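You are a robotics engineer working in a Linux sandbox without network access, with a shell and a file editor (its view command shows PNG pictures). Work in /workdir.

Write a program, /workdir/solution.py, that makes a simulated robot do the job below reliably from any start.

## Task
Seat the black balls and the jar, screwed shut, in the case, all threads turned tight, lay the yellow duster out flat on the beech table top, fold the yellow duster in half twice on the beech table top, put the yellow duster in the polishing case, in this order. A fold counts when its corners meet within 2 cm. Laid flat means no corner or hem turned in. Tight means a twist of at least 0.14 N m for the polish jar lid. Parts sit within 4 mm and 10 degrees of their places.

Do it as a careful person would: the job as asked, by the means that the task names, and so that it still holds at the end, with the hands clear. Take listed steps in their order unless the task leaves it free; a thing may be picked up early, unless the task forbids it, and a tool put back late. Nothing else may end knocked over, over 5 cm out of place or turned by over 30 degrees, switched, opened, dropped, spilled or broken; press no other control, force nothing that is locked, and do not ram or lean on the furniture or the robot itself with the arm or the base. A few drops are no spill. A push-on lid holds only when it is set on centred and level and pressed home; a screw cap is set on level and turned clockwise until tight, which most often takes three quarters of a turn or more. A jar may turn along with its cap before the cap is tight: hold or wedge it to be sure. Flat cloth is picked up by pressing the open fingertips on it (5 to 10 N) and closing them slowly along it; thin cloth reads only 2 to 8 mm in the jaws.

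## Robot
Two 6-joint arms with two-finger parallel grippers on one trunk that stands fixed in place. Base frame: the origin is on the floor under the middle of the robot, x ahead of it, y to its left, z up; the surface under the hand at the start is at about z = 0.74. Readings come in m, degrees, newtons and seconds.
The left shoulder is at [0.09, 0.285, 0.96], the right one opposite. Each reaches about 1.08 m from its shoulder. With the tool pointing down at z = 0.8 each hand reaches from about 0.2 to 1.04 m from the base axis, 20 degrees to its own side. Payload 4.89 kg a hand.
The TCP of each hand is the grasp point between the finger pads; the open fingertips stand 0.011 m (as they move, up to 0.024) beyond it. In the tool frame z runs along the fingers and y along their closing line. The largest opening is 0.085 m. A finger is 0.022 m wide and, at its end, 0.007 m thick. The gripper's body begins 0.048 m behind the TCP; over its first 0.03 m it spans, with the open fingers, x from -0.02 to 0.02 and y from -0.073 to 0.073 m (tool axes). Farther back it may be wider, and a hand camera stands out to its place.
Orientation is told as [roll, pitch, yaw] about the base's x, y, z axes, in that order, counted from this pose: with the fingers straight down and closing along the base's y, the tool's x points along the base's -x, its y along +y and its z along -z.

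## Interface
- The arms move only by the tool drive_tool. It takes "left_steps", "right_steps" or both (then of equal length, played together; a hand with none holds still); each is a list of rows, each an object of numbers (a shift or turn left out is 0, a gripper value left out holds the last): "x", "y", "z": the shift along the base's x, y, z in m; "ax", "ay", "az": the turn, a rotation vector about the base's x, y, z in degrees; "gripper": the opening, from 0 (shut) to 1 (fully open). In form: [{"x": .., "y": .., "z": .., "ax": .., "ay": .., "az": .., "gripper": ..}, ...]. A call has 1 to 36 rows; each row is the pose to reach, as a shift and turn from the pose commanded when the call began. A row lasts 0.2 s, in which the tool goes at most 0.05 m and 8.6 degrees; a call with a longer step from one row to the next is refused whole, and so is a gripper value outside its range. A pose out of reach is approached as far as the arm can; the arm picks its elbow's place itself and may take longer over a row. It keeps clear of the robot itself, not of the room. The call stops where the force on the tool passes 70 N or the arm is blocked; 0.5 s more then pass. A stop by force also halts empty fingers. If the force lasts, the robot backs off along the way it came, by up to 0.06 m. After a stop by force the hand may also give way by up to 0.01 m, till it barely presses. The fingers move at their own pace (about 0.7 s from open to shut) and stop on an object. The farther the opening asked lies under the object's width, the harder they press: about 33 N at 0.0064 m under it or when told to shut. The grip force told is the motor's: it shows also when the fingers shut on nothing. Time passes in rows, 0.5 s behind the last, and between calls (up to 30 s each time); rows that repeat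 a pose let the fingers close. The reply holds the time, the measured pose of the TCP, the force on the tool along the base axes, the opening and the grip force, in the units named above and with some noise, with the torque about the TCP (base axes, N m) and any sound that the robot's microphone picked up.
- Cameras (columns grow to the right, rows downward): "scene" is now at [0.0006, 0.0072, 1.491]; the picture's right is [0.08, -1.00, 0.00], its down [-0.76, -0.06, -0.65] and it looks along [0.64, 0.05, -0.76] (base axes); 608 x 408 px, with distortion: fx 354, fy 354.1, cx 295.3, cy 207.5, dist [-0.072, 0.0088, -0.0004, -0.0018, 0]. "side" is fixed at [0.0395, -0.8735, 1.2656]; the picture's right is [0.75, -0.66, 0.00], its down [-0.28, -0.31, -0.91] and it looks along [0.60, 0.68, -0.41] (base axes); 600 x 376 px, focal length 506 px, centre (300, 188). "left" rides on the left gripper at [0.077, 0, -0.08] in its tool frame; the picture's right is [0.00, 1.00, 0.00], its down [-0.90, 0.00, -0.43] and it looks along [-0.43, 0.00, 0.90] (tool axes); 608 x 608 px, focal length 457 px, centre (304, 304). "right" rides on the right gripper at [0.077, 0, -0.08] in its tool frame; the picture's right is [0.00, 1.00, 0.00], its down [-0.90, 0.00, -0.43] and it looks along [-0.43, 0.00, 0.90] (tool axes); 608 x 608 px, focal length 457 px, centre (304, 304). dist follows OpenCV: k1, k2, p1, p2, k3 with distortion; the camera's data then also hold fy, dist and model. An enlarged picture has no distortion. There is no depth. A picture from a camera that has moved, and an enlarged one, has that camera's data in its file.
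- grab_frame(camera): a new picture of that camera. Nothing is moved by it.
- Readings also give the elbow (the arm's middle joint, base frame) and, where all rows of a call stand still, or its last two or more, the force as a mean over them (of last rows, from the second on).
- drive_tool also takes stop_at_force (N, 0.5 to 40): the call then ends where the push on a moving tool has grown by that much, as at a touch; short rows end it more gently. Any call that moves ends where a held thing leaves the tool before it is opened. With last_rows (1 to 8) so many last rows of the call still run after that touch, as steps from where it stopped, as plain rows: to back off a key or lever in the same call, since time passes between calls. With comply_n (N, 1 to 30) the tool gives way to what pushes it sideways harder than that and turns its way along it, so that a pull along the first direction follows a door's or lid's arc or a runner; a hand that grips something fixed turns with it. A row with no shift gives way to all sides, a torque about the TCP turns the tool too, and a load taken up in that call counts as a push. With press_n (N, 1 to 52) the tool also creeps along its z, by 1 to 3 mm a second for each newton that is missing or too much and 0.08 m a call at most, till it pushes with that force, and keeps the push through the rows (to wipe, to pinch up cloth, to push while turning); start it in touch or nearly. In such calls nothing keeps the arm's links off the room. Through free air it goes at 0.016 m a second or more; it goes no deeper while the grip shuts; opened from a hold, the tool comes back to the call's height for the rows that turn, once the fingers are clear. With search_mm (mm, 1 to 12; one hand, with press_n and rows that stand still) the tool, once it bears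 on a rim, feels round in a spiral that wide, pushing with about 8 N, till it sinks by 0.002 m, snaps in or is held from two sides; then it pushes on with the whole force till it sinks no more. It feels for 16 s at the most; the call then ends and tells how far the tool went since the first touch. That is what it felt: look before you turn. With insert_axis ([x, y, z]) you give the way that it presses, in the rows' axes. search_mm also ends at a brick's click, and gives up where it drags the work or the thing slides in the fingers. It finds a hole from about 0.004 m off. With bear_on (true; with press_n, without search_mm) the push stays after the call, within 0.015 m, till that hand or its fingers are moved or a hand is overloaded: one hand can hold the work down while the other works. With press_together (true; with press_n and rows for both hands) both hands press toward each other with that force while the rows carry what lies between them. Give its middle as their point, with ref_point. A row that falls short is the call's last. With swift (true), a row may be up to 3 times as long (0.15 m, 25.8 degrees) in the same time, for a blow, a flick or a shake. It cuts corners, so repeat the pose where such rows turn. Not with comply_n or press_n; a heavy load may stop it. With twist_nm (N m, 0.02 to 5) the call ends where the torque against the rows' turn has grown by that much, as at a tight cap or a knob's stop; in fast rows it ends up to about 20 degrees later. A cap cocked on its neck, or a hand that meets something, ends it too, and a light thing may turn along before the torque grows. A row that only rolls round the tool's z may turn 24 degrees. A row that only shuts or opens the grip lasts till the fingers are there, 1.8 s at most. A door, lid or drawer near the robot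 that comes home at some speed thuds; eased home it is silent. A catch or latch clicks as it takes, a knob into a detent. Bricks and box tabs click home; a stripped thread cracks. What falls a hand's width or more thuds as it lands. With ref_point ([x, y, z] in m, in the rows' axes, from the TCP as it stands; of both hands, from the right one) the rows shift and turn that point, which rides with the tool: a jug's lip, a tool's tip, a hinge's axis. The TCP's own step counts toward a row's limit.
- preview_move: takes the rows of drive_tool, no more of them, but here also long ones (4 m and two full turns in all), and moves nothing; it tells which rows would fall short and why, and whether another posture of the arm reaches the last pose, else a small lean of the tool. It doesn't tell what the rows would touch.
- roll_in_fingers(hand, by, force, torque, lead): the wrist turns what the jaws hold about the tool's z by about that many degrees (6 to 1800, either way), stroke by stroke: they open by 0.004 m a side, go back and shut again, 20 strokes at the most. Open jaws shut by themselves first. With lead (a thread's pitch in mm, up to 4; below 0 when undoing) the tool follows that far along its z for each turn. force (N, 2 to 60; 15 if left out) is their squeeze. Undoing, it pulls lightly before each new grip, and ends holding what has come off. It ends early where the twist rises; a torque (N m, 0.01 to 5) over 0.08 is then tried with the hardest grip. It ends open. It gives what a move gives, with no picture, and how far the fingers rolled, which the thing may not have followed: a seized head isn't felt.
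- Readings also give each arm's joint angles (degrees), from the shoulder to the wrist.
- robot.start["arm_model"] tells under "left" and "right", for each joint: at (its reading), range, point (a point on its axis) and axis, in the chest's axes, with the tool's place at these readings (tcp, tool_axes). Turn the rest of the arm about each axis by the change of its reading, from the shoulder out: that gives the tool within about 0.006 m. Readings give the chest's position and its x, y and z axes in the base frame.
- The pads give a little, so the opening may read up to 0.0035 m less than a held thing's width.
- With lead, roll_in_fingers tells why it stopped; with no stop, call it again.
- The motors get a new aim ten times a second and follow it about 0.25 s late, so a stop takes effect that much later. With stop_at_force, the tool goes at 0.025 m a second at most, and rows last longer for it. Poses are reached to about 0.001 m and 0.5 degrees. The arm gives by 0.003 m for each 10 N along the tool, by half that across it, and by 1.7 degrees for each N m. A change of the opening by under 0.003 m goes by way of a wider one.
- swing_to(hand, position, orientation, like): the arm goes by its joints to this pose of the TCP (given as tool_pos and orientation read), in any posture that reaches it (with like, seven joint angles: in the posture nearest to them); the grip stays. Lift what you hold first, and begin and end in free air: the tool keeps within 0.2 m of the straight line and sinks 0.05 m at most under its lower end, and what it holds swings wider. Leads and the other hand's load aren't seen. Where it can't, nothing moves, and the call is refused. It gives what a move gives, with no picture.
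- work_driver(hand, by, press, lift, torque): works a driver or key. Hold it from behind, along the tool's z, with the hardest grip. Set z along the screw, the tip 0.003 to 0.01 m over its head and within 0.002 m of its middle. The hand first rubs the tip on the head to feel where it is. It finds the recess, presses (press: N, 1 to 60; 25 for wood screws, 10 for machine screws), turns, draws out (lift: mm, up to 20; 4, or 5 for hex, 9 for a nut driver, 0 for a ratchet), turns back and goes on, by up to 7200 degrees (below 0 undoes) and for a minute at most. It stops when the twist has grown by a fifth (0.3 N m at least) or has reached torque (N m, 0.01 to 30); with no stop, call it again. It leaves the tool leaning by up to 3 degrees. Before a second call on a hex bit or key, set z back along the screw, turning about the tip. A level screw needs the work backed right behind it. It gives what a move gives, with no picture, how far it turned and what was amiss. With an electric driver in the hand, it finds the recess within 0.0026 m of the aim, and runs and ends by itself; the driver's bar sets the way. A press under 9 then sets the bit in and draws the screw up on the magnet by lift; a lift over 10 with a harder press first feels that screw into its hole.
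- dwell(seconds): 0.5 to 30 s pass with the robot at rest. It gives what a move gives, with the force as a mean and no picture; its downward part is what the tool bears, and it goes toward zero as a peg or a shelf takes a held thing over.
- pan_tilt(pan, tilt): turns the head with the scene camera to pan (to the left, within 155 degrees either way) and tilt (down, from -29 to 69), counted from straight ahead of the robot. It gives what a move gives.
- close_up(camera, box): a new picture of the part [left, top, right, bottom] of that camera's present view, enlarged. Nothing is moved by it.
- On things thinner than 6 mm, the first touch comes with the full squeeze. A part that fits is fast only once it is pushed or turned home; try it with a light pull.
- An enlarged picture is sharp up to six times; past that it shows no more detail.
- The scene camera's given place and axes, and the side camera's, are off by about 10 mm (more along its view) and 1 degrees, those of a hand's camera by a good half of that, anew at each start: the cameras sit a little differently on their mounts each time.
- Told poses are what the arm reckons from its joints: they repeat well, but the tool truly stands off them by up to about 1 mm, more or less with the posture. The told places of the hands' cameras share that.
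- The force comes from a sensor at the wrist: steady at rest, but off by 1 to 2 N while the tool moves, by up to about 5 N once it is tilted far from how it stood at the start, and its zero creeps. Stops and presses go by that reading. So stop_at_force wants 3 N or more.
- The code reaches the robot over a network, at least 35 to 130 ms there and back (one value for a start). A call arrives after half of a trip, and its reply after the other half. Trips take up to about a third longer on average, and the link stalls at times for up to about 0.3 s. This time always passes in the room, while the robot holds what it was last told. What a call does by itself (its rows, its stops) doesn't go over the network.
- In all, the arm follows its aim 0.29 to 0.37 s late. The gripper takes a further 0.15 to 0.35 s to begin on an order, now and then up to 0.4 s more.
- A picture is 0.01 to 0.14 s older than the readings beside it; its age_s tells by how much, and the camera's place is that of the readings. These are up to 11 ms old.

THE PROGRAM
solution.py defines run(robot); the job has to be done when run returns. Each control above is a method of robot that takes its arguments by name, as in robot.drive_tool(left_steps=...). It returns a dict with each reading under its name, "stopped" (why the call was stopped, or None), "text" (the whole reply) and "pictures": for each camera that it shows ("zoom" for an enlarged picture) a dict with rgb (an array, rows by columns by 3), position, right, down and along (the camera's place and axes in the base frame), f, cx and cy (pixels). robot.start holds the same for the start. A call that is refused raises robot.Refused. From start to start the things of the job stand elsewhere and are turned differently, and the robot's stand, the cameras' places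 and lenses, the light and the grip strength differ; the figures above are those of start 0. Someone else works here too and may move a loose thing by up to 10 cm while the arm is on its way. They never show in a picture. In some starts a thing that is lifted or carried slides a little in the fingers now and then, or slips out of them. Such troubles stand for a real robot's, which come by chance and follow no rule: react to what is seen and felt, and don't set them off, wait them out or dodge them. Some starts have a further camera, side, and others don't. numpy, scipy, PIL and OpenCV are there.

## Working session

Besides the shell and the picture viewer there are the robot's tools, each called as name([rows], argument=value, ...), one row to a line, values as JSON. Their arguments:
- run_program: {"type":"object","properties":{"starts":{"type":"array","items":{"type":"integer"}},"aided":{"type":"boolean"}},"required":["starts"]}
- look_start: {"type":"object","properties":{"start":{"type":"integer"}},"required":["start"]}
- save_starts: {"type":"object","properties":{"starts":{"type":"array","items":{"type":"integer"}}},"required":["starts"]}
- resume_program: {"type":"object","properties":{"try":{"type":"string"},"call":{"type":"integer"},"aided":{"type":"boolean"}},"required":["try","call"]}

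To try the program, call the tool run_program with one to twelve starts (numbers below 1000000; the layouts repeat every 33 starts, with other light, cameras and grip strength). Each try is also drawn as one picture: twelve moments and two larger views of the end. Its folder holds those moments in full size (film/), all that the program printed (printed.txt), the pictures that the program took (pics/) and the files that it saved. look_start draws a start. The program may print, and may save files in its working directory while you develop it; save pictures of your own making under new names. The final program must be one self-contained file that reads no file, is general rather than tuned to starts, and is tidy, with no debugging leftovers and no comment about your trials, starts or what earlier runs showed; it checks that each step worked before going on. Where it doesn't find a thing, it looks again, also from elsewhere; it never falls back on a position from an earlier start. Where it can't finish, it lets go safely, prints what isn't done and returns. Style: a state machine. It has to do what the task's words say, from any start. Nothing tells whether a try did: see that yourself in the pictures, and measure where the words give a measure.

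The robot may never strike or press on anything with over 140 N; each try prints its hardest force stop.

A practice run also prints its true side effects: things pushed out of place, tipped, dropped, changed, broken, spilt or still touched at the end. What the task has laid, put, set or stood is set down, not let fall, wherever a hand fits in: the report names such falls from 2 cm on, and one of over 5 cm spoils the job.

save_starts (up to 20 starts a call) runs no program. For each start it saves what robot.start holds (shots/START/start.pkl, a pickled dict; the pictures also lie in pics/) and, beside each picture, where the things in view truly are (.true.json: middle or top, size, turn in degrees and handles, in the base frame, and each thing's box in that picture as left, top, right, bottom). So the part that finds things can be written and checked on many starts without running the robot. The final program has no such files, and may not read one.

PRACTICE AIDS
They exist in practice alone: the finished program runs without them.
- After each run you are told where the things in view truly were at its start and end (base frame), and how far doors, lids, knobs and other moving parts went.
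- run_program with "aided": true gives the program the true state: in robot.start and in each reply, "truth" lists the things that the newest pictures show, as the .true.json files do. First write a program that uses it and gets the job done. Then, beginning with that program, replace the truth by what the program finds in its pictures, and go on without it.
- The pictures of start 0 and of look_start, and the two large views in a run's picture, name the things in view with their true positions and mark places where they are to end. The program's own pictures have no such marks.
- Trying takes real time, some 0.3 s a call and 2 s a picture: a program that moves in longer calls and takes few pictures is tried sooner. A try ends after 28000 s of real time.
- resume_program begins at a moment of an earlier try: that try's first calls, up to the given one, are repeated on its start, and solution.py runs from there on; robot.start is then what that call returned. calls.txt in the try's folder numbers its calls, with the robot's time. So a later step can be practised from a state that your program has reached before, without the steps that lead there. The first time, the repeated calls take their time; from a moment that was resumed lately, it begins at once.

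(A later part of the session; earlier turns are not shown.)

View /workdir/tmp/m.png

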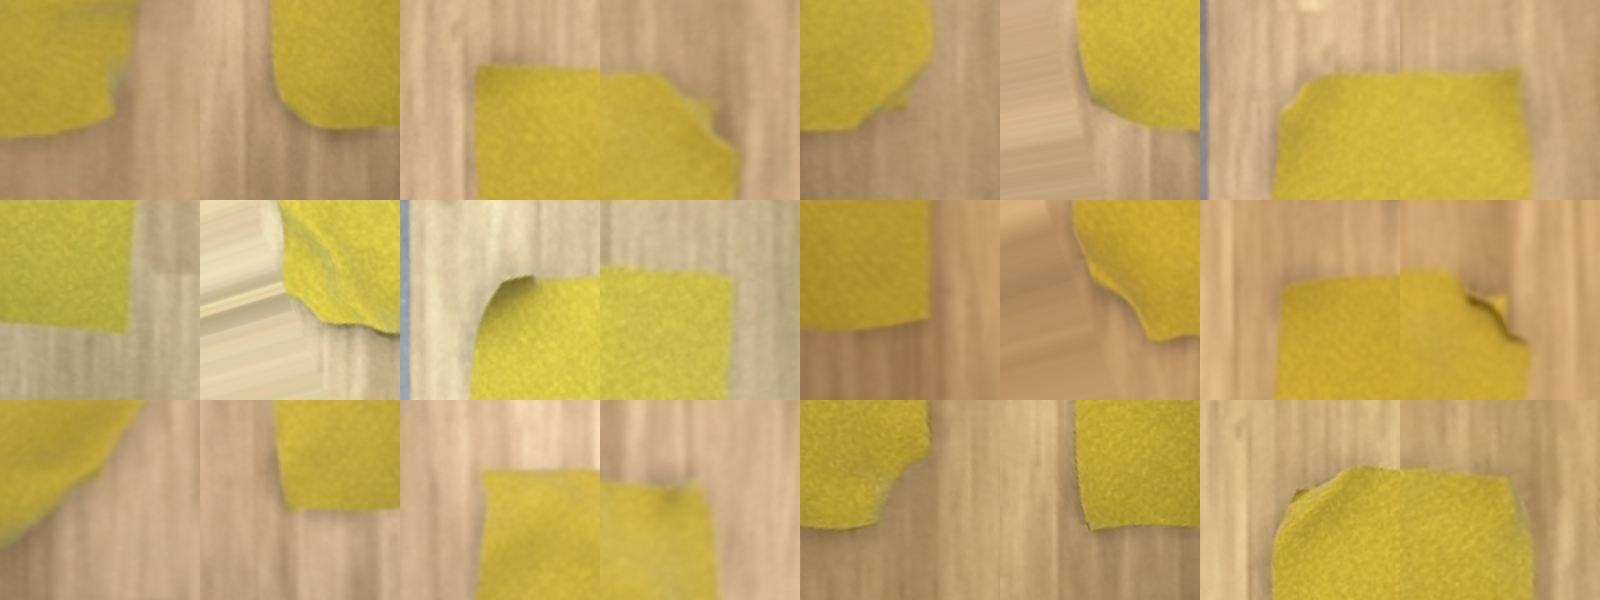

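```bash
cd /workdir && ls && cat build.py && wc -l src/* exp/*
```

```text
an.py
build.py
exp
lib.py
mont.py
pics
runs
shots
solution.py
src
start0
tmp
import sys,glob
def build(mode='dbg',extra=None,out='solution.py'):
    t=''.join(open(f).read() for f in sorted(glob.glob('/workdir/src/[a-z]_*.py')))
    if mode=='final': t=''.join(l for l in t.splitlines(True) if '#DBG' not in l)
    else: t+=open('/workdir/src/dbg.py').read()
    if extra: t+='\n'+open(extra).read()
    open('/workdir/'+out,'w').write(t)
if __name__=='__main__':
    build(*sys.argv[1:]); build('dbg',None,'lib.py')
  320 src/a_core.py
  124 src/b_view.py
   62 src/c_find.py
   38 src/dbg.py
   89 src/e_duster.py
  223 src/g_job.py
   40 exp/base0.py
   28 exp/e1.py
   29 exp/e2.py
   19 exp/e3.py
  972 total
```

```bash
cd /workdir && cat src/a_core.py
```

```text
"""Packs the polishing case: both balls, the jar screwed shut, then the duster, spread and folded twice.

Lengths are in metres and angles in degrees, in the base frame. A pose is (x, y, z, yaw, lean_x, lean_y):
the TCP, the tool's turn about the vertical, and the horizontal way and amount by which the fingers lean.
"""
import itertools
from collections import Counter, namedtuple

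import cv2
import numpy as np
from scipy import ndimage
from scipy.optimize import least_squares, minimize
from scipy.spatial.distance import cdist
from scipy.spatial.transform import Rotation

HANDS = ("left", "right")
OTHER = {"left": "right", "right": "left"}
UP = np.array([0.0, 0.0, 1.0])

# The robot
TOOL_DOWN = np.diag([-1.0, 1.0, -1.0])
CAMERA_PLACE = np.array([0.077, 0.0, -0.08])
CAMERA_AXES = np.array([[0.0, 1.0, 0.0], [-0.9026, 0.0, -0.4305], [-0.4305, 0.0, 0.9026]]).T
FULL_OPEN = 0.085
FINGER_HALF_WIDTH = 0.011
ROW_KEYS = ("x", "y", "z", "ax", "ay", "az")
MAX_ROWS = 36

# The things
TABLE_Z = 0.74
BALL_RADIUS = 0.0064
REST_LIFT = 0.0048
JAR_FLATS, JAR_SHOULDER, JAR_HEIGHT, NECK_RADIUS = 0.041, 0.035, 0.045, 0.0172
LID_RADIUS, LID_HEIGHT = 0.0205, 0.012
CASE_HALF, CASE_HEIGHT, CASE_FLOOR = np.array([0.1385, 0.1043]), 0.020, 0.005
TRAY_AT, TRAY_HALF = np.array([-0.034, 0.0]), 0.0975
POCKET_AT, POCKET_FLATS = np.array([0.0922, 0.0]), 0.0425
SOCKETS_AT = np.array([[0.0922, 0.07], [0.0922, -0.07]])
DUSTER_SIDE = 0.28


class Setback(Exception):
    """A step did not work out; the state machine recovers and tries it again."""


# ---------------------------------------------------------------- geometry

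def unit(vector):
    return vector / max(np.linalg.norm(vector), 1e-9)


def distance(a, b):
    return float(np.linalg.norm(np.subtract(a, b)))


def heading(angle):
    return np.array([np.cos(np.radians(angle)), np.sin(np.radians(angle))])


def bearing(vector):
    return float(np.degrees(np.arctan2(vector[1], vector[0])))


def wrap(angle, period=360.0):
    return (angle + period / 2) % period - period / 2


def above(points, height):
    """Points of the plan at a height over the table."""
    points = np.asarray(points, float)[..., :2]
    return np.concatenate([points, np.full(points.shape[:-1] + (1,), TABLE_Z + height)], axis=-1)


def ring(centre, radius, count=24, start=0.0):
    return np.asarray(centre)[:2] + radius * heading(start + np.arange(count) * 360 / count).T


def rectangle(half):
    return np.array([[1, 1], [-1, 1], [-1, -1], [1, -1]]) * half


class Frame:
    """An origin and a direction in the plan."""

    def __init__(self, origin, angle):
        self.origin, self.angle = np.array(origin, float), float(angle)
        self.axes = np.array([heading(angle), heading(angle + 90)])

    def to_base(self, points):
        return self.origin + np.asarray(points) @ self.axes

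    def to_local(self, points):
        return (np.asarray(points)[..., :2] - self.origin) @ self.axes.T


def tool_axes(pose):
    lean = Rotation.from_rotvec([pose[5], -pose[4], 0.0], degrees=True)
    return (lean * Rotation.from_rotvec([0.0, 0.0, pose[3]], degrees=True)).as_matrix() @ TOOL_DOWN


def turn_between(pose, goal):
    return Rotation.from_matrix(tool_axes(goal) @ tool_axes(pose).T).as_rotvec(degrees=True)


def shifted(pose, shift):
    moved = np.array(pose, float)
    moved[:len(shift)] += shift
    return moved


def raised(pose, rise):
    return shifted(pose, UP * rise)


def tip_length(width):
    """How far the fingertips stand beyond the TCP; they swing on an arc as they close."""
    return 0.057 * np.sqrt(1 - (width / 0.114 - 0.103) ** 2) - 0.0329


def pose_with(offset, point, yaw, lean=(0.0, 0.0)):
    """The pose that brings a place given in tool axes to a point."""
    pose = np.r_[point, yaw, lean]
    return shifted(pose, -tool_axes(pose) @ offset)


def place_of(offset, pose):
    return pose[:3] + tool_axes(pose) @ offset


TIP = UP * tip_length(0.0)


# ---------------------------------------------------------------- arms

class Arm:
    """Reach and outline of one arm, taken from the robot's own joint model."""

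    def __init__(self, model, chest):
        point, axis = np.array(model["point"]) + chest, np.array(model["axis"])
        tcp = np.array(model["tcp"]) + chest
        self.base = point[0]
        self.upper = np.linalg.norm(np.cross(point[3] - point[1], axis[1]))
        self.fore = np.linalg.norm(np.cross(point[4] - point[3], axis[1]))
        self.inset = (point[5] - point[0]) @ axis[1]
        self.knuckle = abs((point[6] - point[5]) @ axis[5])
        self.tool = abs((tcp - point[5]) @ axis[6])

    def azimuth(self, point):
        out = np.asarray(point)[:2] - self.base[:2]
        return bearing(out) - np.degrees(np.arcsin(np.clip(self.inset / np.linalg.norm(out), -1, 1)))

    def wrist(self, pose):
        """The three wrist joints, from the forearm's end to the tool's root."""
        along = tool_axes(pose)[:, 2]
        root = pose[:3] - self.tool * along
        side = np.r_[heading(self.azimuth(root) + 90), 0.0]
        middle = root - self.knuckle * unit(np.cross(along, side))
        return middle - self.inset * side, middle, root

    def spare(self, pose):
        """The stretch that the arm has left at a pose; below zero it is out of reach."""
        if abs(pose[3] - self.azimuth(pose)) > 160:
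            return -1.0
        return self.upper + self.fore - 0.010 - distance(self.wrist(pose)[0], self.base)

    def leaning(self, offset, point, yaw, lean=(0.0, 0.0), most=60):
        """Like pose_with, leaning outward as much as it takes to reach; None if that is too much."""
        out = heading(self.azimuth(point))
        for more in range(0, most + 1, 2):
            pose = pose_with(offset, point, yaw, lean + more * out)
            if self.spare(pose) >= 0:
                return pose
        return None

    def pitching(self, offset, point, yaw, most=34):
        """Like leaning, but about the fingers' closing line only, which thus stays level."""
        way = heading(yaw) * np.sign(heading(yaw) @ heading(self.azimuth(point)))
        for pitch in range(0, most + 1, 2):
            pose = pose_with(offset, point, yaw, pitch * way)
            if min(self.spare(pose), self.spare(raised(pose, 0.06))) >= 0:
                return pose
        return None

    def spheres(self, pose):
        """Centres and radii of spheres that cover the forearm, wrist, gripper and camera."""
        end, middle, root = self.wrist(pose)
        span, way = distance(end, self.base), unit(end - self.base)
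        along = (span ** 2 + self.upper ** 2 - self.fore ** 2) / (2 * span)
        elbow = self.base + along * way + np.sqrt(max(self.upper ** 2 - along ** 2, 0)) * unit(UP - way * way[2])
        gripper = np.array([[0, 0, 0.01], [0, 0.03, -0.03], [0, -0.03, -0.03], [0, 0.035, -0.065],
                            [0, -0.035, -0.065], CAMERA_PLACE, [0, 0, -0.11], [0, 0, -0.15], [0, 0, -0.19]])
        centres = np.vstack([np.linspace(elbow, end, 7), (end + middle) / 2, middle, root,
                             pose[:3] + gripper @ tool_axes(pose).T])
        return centres, np.r_[[0.06] * 10, 0.02, [0.027] * 4, 0.03, [0.048] * 3]


class Rig:
    """The robot's calls, with its latest readings and the hand cameras' true mounts."""

    def __init__(self, robot):
        self.robot = robot
        self.readings = dict(robot.start)
        chest = np.array(robot.start["chest position"])
        self.arms = {hand: Arm(robot.start["arm_model"][hand], chest) for hand in HANDS}
        self.mounts = {hand: np.zeros(6) for hand in HANDS}
        self.facing = 0.0

    def call(self, name, **arguments):
        reply = getattr(self.robot, name)(**arguments)
        self.readings.update(reply)
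        DBG.call(self, name, arguments, reply)  #DBG
        return reply

    def width(self, hand):
        return self.readings[hand + "_width"]

    def force(self, hand):
        return np.array(self.readings[hand + "_ft_force"])

    def pose(self, hand):
        position = np.array(self.readings[hand + "_tool_pos"])
        turn = Rotation.from_euler("xyz", self.readings[hand + "_orientation"], degrees=True)
        along = turn.apply(-UP)
        lean = unit(along[:2]) * np.degrees(np.arctan2(np.linalg.norm(along[:2]), -along[2]))
        upright = Rotation.from_rotvec([-lean[1], lean[0], 0.0], degrees=True) * turn
        azimuth = self.arms[hand].azimuth(position)
        return np.r_[position, azimuth + wrap(upright.as_rotvec(degrees=True)[2] - azimuth), lean]

    def gap(self, poses):
        """The least room between the two arms at these poses."""
        (left, left_radii), (right, right_radii) = (self.arms[hand].spheres(poses[hand]) for hand in HANDS)
        return (cdist(left, right) - left_radii[:, None] - right_radii).min()

    def follow(self, paths, pace=0.045, turn_pace=7.5, width=None, **options):
        """Moves the hands together through their lists of poses; returns why that was stopped, or None."""
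        tracks = {hand: [self.pose(hand)] for hand in paths}
        for goals in zip(*paths.values()):
            legs = [(track[-1], goal) for track, goal in zip(tracks.values(), goals)]
            length = max(max(distance(a[:3], b[:3]) / pace, distance(a[3:], b[3:]) / turn_pace) for a, b in legs)
            for track, (a, b) in zip(tracks.values(), legs):
                track.extend(np.linspace(a, b, int(length) + 2)[1:])
        done, last = 0, len(next(iter(tracks.values()))) - 1
        while done < last:
            end = min(done + MAX_ROWS, last)
            while any(distance(pose[3:], track[done][3:]) > 150
                      for track in tracks.values() for pose in track[done:end + 1]):
                end -= 1
            steps = {hand + "_steps": [self.row(track[done], pose, width) for pose in track[done + 1:end + 1]]
                     for hand, track in tracks.items()}
            stopped = self.call("drive_tool", **steps, **options)["stopped"]
            if stopped:
                return stopped
            done = end
        return None

    @staticmethod
    def row(origin, pose, width):
        row = dict(zip(ROW_KEYS, np.r_[pose[:3] - origin[:3], turn_between(origin, pose)].tolist()))
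        if width is not None:
            row["gripper"] = float(np.clip(width / FULL_OPEN, 0, 1))
        return row

    def move_all(self, paths, **options):
        """Like follow, for moves that have to arrive."""
        if any(pose is None for path in paths.values() for pose in path):
            raise Setback("a pose is out of reach")
        stopped = self.follow(paths, **options)
        if stopped:
            raise Setback(stopped)
        for hand, path in paths.items():
            if distance(self.pose(hand)[:3], path[-1][:3]) > 0.015:
                raise Setback(f"the {hand} hand fell short of its goal")

    def move(self, hand, *path, **options):
        self.move_all({hand: path}, **options)

    def travel(self, hand, goal, height=0.11, **options):
        """Goes to a pose by a way that keeps the TCP at least this high over the table."""
        if goal is None:
            raise Setback("a pose is out of reach")
        other = OTHER[hand]
        if any(self.gap({hand: pose, other: self.pose(other)}) < 0.06
               for pose in np.linspace(self.pose(hand), goal, 8)[1:]):
            self.park(other)
        self.move(hand, *self.way_to(hand, goal, height), **options)

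    def way_to(self, hand, goal, height):
        ends = self.pose(hand), goal
        return [raised(pose, max(TABLE_Z + height - pose[2], 0.0)) for pose in ends] + [goal]

    def park(self, hand):
        """Draws a hand back to its own side, out of the other's way and view."""
        arm = self.arms[hand]
        place = above(arm.base[:2] + 0.45 * heading(self.facing + (20 if hand == "left" else -20)), 0.35)
        if distance(self.pose(hand)[:3], place) > 0.03:
            self.move(hand, *self.way_to(hand, np.r_[place, arm.azimuth(place), 0, 0], 0.11))

    def touch(self, hand, depth, force=4.0):
        """Sinks by at most this depth; tells whether the tool met something."""
        return bool(self.follow({hand: [raised(self.pose(hand), -depth)]}, pace=0.003, stop_at_force=force))

    def grip(self, hands, *widths, **options):
        rows = [{"gripper": float(np.clip(width / FULL_OPEN, 0, 1))} for width in widths]
        self.call("drive_tool", **{hand + "_steps": rows for hand in hands}, **options)

    def view(self, hand):
        picture = self.call("grab_frame", camera=hand)["pictures"][hand]
        return View.of_hand(picture, self.pose(hand), self.mounts[hand])

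    def sighting(self, hand, point, reach, yaw=None, lean=(0.0, 0.0)):
        """The pose whose camera sees a point from this far, clear of the fingers."""
        arm = self.arms[hand]
        offset = CAMERA_PLACE + reach * CAMERA_AXES @ unit(np.array([0.0, -0.17, 1.0]))
        return arm.leaning(offset, point, arm.azimuth(point) if yaw is None else yaw, np.array(lean))

    def look(self, hand, point, reach, yaw=None, lean=(0.0, 0.0)):
        self.travel(hand, self.sighting(hand, point, reach, yaw, lean), width=FULL_OPEN)
        self.call("dwell", seconds=0.5)
        return self.view(hand)
```

```bash
cd /workdir && cat src/b_view.py src/c_find.py
```

```text
# ---------------------------------------------------------------- pictures

class View:
    """A picture with the place and lens of its camera."""

    def __init__(self, picture, position=None, axes=None):
        self.picture, self.rgb = picture, picture["rgb"]
        self.position = np.array(picture["position"]) if position is None else position
        self.axes = np.c_[picture["right"], picture["down"], picture["along"]] if axes is None else axes
        self.focal = np.array([picture["f"], picture.get("fy", picture["f"])])
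        self.centre = np.array([picture["cx"], picture["cy"]]) - 0.5
        self.radial = np.array(picture.get("dist", (0.0, 0.0)))[:2]

    @classmethod
    def of_hand(cls, picture, pose, mount):
        axes = tool_axes(pose) @ CAMERA_AXES @ Rotation.from_rotvec(mount[3:]).as_matrix()
        return cls(picture, place_of(CAMERA_PLACE + mount[:3], pose), axes)

    def bulge(self, rays):
        square = np.minimum((rays ** 2).sum(axis=-1, keepdims=True), 2.0)
        return 1 + self.radial[0] * square + self.radial[1] * square ** 2

    def project(self, points):
        local = (points - self.position) @ self.axes
        rays = local[..., :2] / np.maximum(local[..., 2:], 1e-3)
        return (rays * self.bulge(rays) * self.focal + self.centre).astype(np.float32)

    def ground(self, pixels, height=0.0):
        """Where the rays through these pixels come to a height over the table."""
        seen = rays = (np.asarray(pixels, float) - self.centre) / self.focal
        for _ in range(4):
            rays = seen / self.bulge(rays)
        rays = rays @ self.axes.T[:2] + self.axes[:, 2]
        return self.position[:2] + rays[..., :2] * (TABLE_Z + height - self.position[2]) / rays[..., 2:]

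    def sample(self, image, points):
        """The values of an image of this view at points in space."""
        pixels = self.project(points).reshape(-1, 2)
        values = ndimage.map_coordinates(image, pixels.T[::-1], order=1, mode="nearest", output=np.float32)
        return values.reshape(points.shape[:-1])


class Plan:
    """A view redrawn to scale as seen from above, with its colours told relative to the table's wood."""

    def __init__(self, view, centre, half, scale, height=0.0):
        self.view, self.scale, self.corner = view, scale, np.asarray(centre)[:2] - half
        steps = np.arange(int(2 * half / scale))
        self.points = self.to_base(np.stack(np.meshgrid(steps, steps), axis=-1))
        pixels = view.project(above(self.points, height))
        self.seen = ((pixels >= 0) & (pixels <= np.array(view.rgb.shape[1::-1]) - 1)).all(axis=-1)
        self.rgb = cv2.remap(view.rgb, pixels, None, cv2.INTER_LINEAR, borderMode=cv2.BORDER_REPLICATE)
        self.light, self.red, self.yellow = np.moveaxis(tones(self.rgb) - wood_tone(view.rgb), -1, 0)

    def to_base(self, cells):
        return self.corner + np.asarray(cells) * self.scale

    def to_cells(self, points):
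        return np.round((np.asarray(points)[..., :2] - self.corner) / self.scale).astype(np.int32)

    def inside(self, polygon):
        return cv2.fillPoly(np.zeros(self.seen.shape, np.uint8), [self.to_cells(polygon)], 1) > 0

    def at(self, image, points):
        cells = np.clip(self.to_cells(points), 0, len(image) - 1)
        return image[cells[..., 1], cells[..., 0]]

    def disc(self, size):
        cells = int(size / self.scale) // 2 * 2 + 1
        return cv2.getStructuringElement(cv2.MORPH_ELLIPSE, (cells, cells))

    def blobs(self, mask, speck=0.0, crack=0.0):
        """The outlines of a mask's patches, largest first, with cracks closed and specks left out."""
        mask = cv2.morphologyEx(mask.astype(np.uint8), cv2.MORPH_CLOSE, self.disc(crack))
        mask = cv2.morphologyEx(mask, cv2.MORPH_OPEN, self.disc(speck))
        contours = cv2.findContours(mask, cv2.RETR_EXTERNAL, cv2.CHAIN_APPROX_NONE)[0]
        outlines = [self.to_base(contour[:, 0]) for contour in contours if cv2.contourArea(contour) > 0]
        return sorted(outlines, key=area, reverse=True)

    def wood(self):
        return self.seen & (self.light > -0.6) & (abs(self.red) < 0.13) & (abs(self.yellow - 0.02) < 0.22)


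def tones(rgb):
    """Logarithms of green, of red over green and of green over blue."""
    red, green, blue = np.moveaxis(np.log(cv2.GaussianBlur(rgb.astype(np.float32), (0, 0), 0.8) + 8), -1, 0)
    return np.stack([green, red - green, green - blue], axis=-1)


def wood_tone(rgb):
    """The tones of the light, warm wood in a picture, whatever the camera's exposure and cast."""
    values = tones(rgb)[::3, ::3].reshape(-1, 3)
    light, red, yellow = values.T
    warm = values[(red > 0.02) & (red < 0.42) & (yellow > 0.17) & (yellow < 0.68) & (yellow > red) & (light > 4.4)]
    if len(warm) < 50:
        return np.array([5.15, 0.21, 0.37], np.float32)
    return np.median(warm[warm[:, 0] > np.percentile(warm[:, 0], 95) - 0.4], axis=0)


def area(outline):
    return cv2.contourArea(np.float32(outline))


def centroid(outline):
    moments = cv2.moments(np.float32(outline) * 1000)
    return np.array([moments["m10"], moments["m01"]]) / moments["m00"] / 1000


def hull(points):
    return cv2.convexHull(np.float32(points))[:, 0].astype(float)


def depth_in(outline, point):
    """How far a point lies inside an outline; below zero outside it."""
    return cv2.pointPolygonTest(np.float32(outline), (float(point[0]), float(point[1])), True)


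def box_around(outline, towards):
    """The frame and half sizes of the least rectangle round an outline, with its x axis nearest a bearing."""
    centre, _, angle = cv2.minAreaRect(np.float32(outline) * 1000)
    frame = Frame(np.array(centre) / 1000, towards + wrap(angle - towards, 90))
    return frame, abs(frame.to_local(outline)).max(axis=0)


# ---------------------------------------------------------------- camera mounts and the table

def wood_grain(view, centre):
    plan = Plan(view, centre, 0.24, 0.0008)
    grain = cv2.GaussianBlur(plan.light, (0, 0), 0.8) - cv2.GaussianBlur(plan.light, (0, 0), 6)
    bare = cv2.morphologyEx((plan.wood() & (plan.red < 0.08)).astype(np.uint8), cv2.MORPH_CLOSE, plan.disc(0.008))
    return plan, grain, cv2.erode(bare, np.ones((41, 41), np.uint8))


def grain_matches(first, second, search, half=16):
    """The pixels at which two views show the same marks in the wood."""
    (plan, grain, bare), (other_plan, other_grain, other_bare) = first, second
    edge = half + search
    shared = np.pad((bare & other_bare)[edge:-edge, edge:-edge], edge)
    marks = cv2.goodFeaturesToTrack(grain, 50, 0.03, 15, mask=shared, blockSize=11)
    pairs = []
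    for u, v in [] if marks is None else marks[:, 0].astype(int):
        fit = cv2.matchTemplate(other_grain[v - edge:v + edge + 1, u - edge:u + edge + 1],
                                grain[v - half:v + half + 1, u - half:u + half + 1], cv2.TM_CCOEFF_NORMED)
        _, peak, _, (a, b) = cv2.minMaxLoc(fit)
        if peak > 0.65 and min(a, b) > 0 and max(a, b) < 2 * search:
            before, after = np.array([fit[b, a - 1], fit[b - 1, a]]), np.array([fit[b, a + 1], fit[b + 1, a]])
            fraction = (before - after) / (before + after - 2 * peak - 1e-6) / 2
            pairs.append([(u, v), fraction + (u + a - search, v + b - search)])
    points = above(plan.to_base(np.reshape(pairs, (-1, 2, 2))), 0.0)
    return plan.view.project(points[:, 0]), other_plan.view.project(points[:, 1])


def find_mount(shots, centre):
    """The shift and turn of a hand camera that make its pictures of the table agree, or None."""
    mount = np.zeros(6)
    for search in (36, 10, 5):
        grains = [wood_grain(View.of_hand(picture, pose, mount), centre) for picture, pose in shots]
        matches = [(i, j, *grain_matches(grains[i], grains[j], search))
                   for i, j in itertools.combinations(range(len(shots)), 2)]

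        def misfit(trial):
            views = [View.of_hand(picture, pose, trial) for picture, pose in shots]
            return np.concatenate([(views[i].ground(a) - views[j].ground(b)).ravel() for i, j, a, b in matches]
                                  + [0.02 * trial]) * 1000

        for tolerance in (3.0, 0.5):
            mount = least_squares(misfit, mount, loss="cauchy", f_scale=tolerance, x_scale=0.01).x
    errors = abs(misfit(mount))
    DBG.log("mount", mount, len(errors), np.median(errors))  #DBG
    return mount if (errors < 0.6).sum() > max(80, 0.6 * len(errors)) else None


def find_table(views):
    """The frame (x away from the robot) and half sizes of as much table top as the views show, or None."""
    plans = [Plan(view, (0.5, 0.0), 1.2, 0.004) for view in views]
    blobs = plans[0].blobs(np.any([plan.wood() for plan in plans], axis=0), speck=0.05)
    blobs = [blob for blob in blobs if area(blob) > 0.015 and cdist(blob[::4], blobs[0][::4]).min() < 0.25]
    if sum(map(area, blobs)) < 0.2:
        return None
    outline = hull(np.vstack(blobs))
    frame, half = box_around(outline, bearing(centroid(outline)))
    if half[0] > half[1]:
        frame, half = box_around(outline, frame.angle + 90 * np.sign(frame.axes[1] @ frame.origin))
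    return frame, half
```

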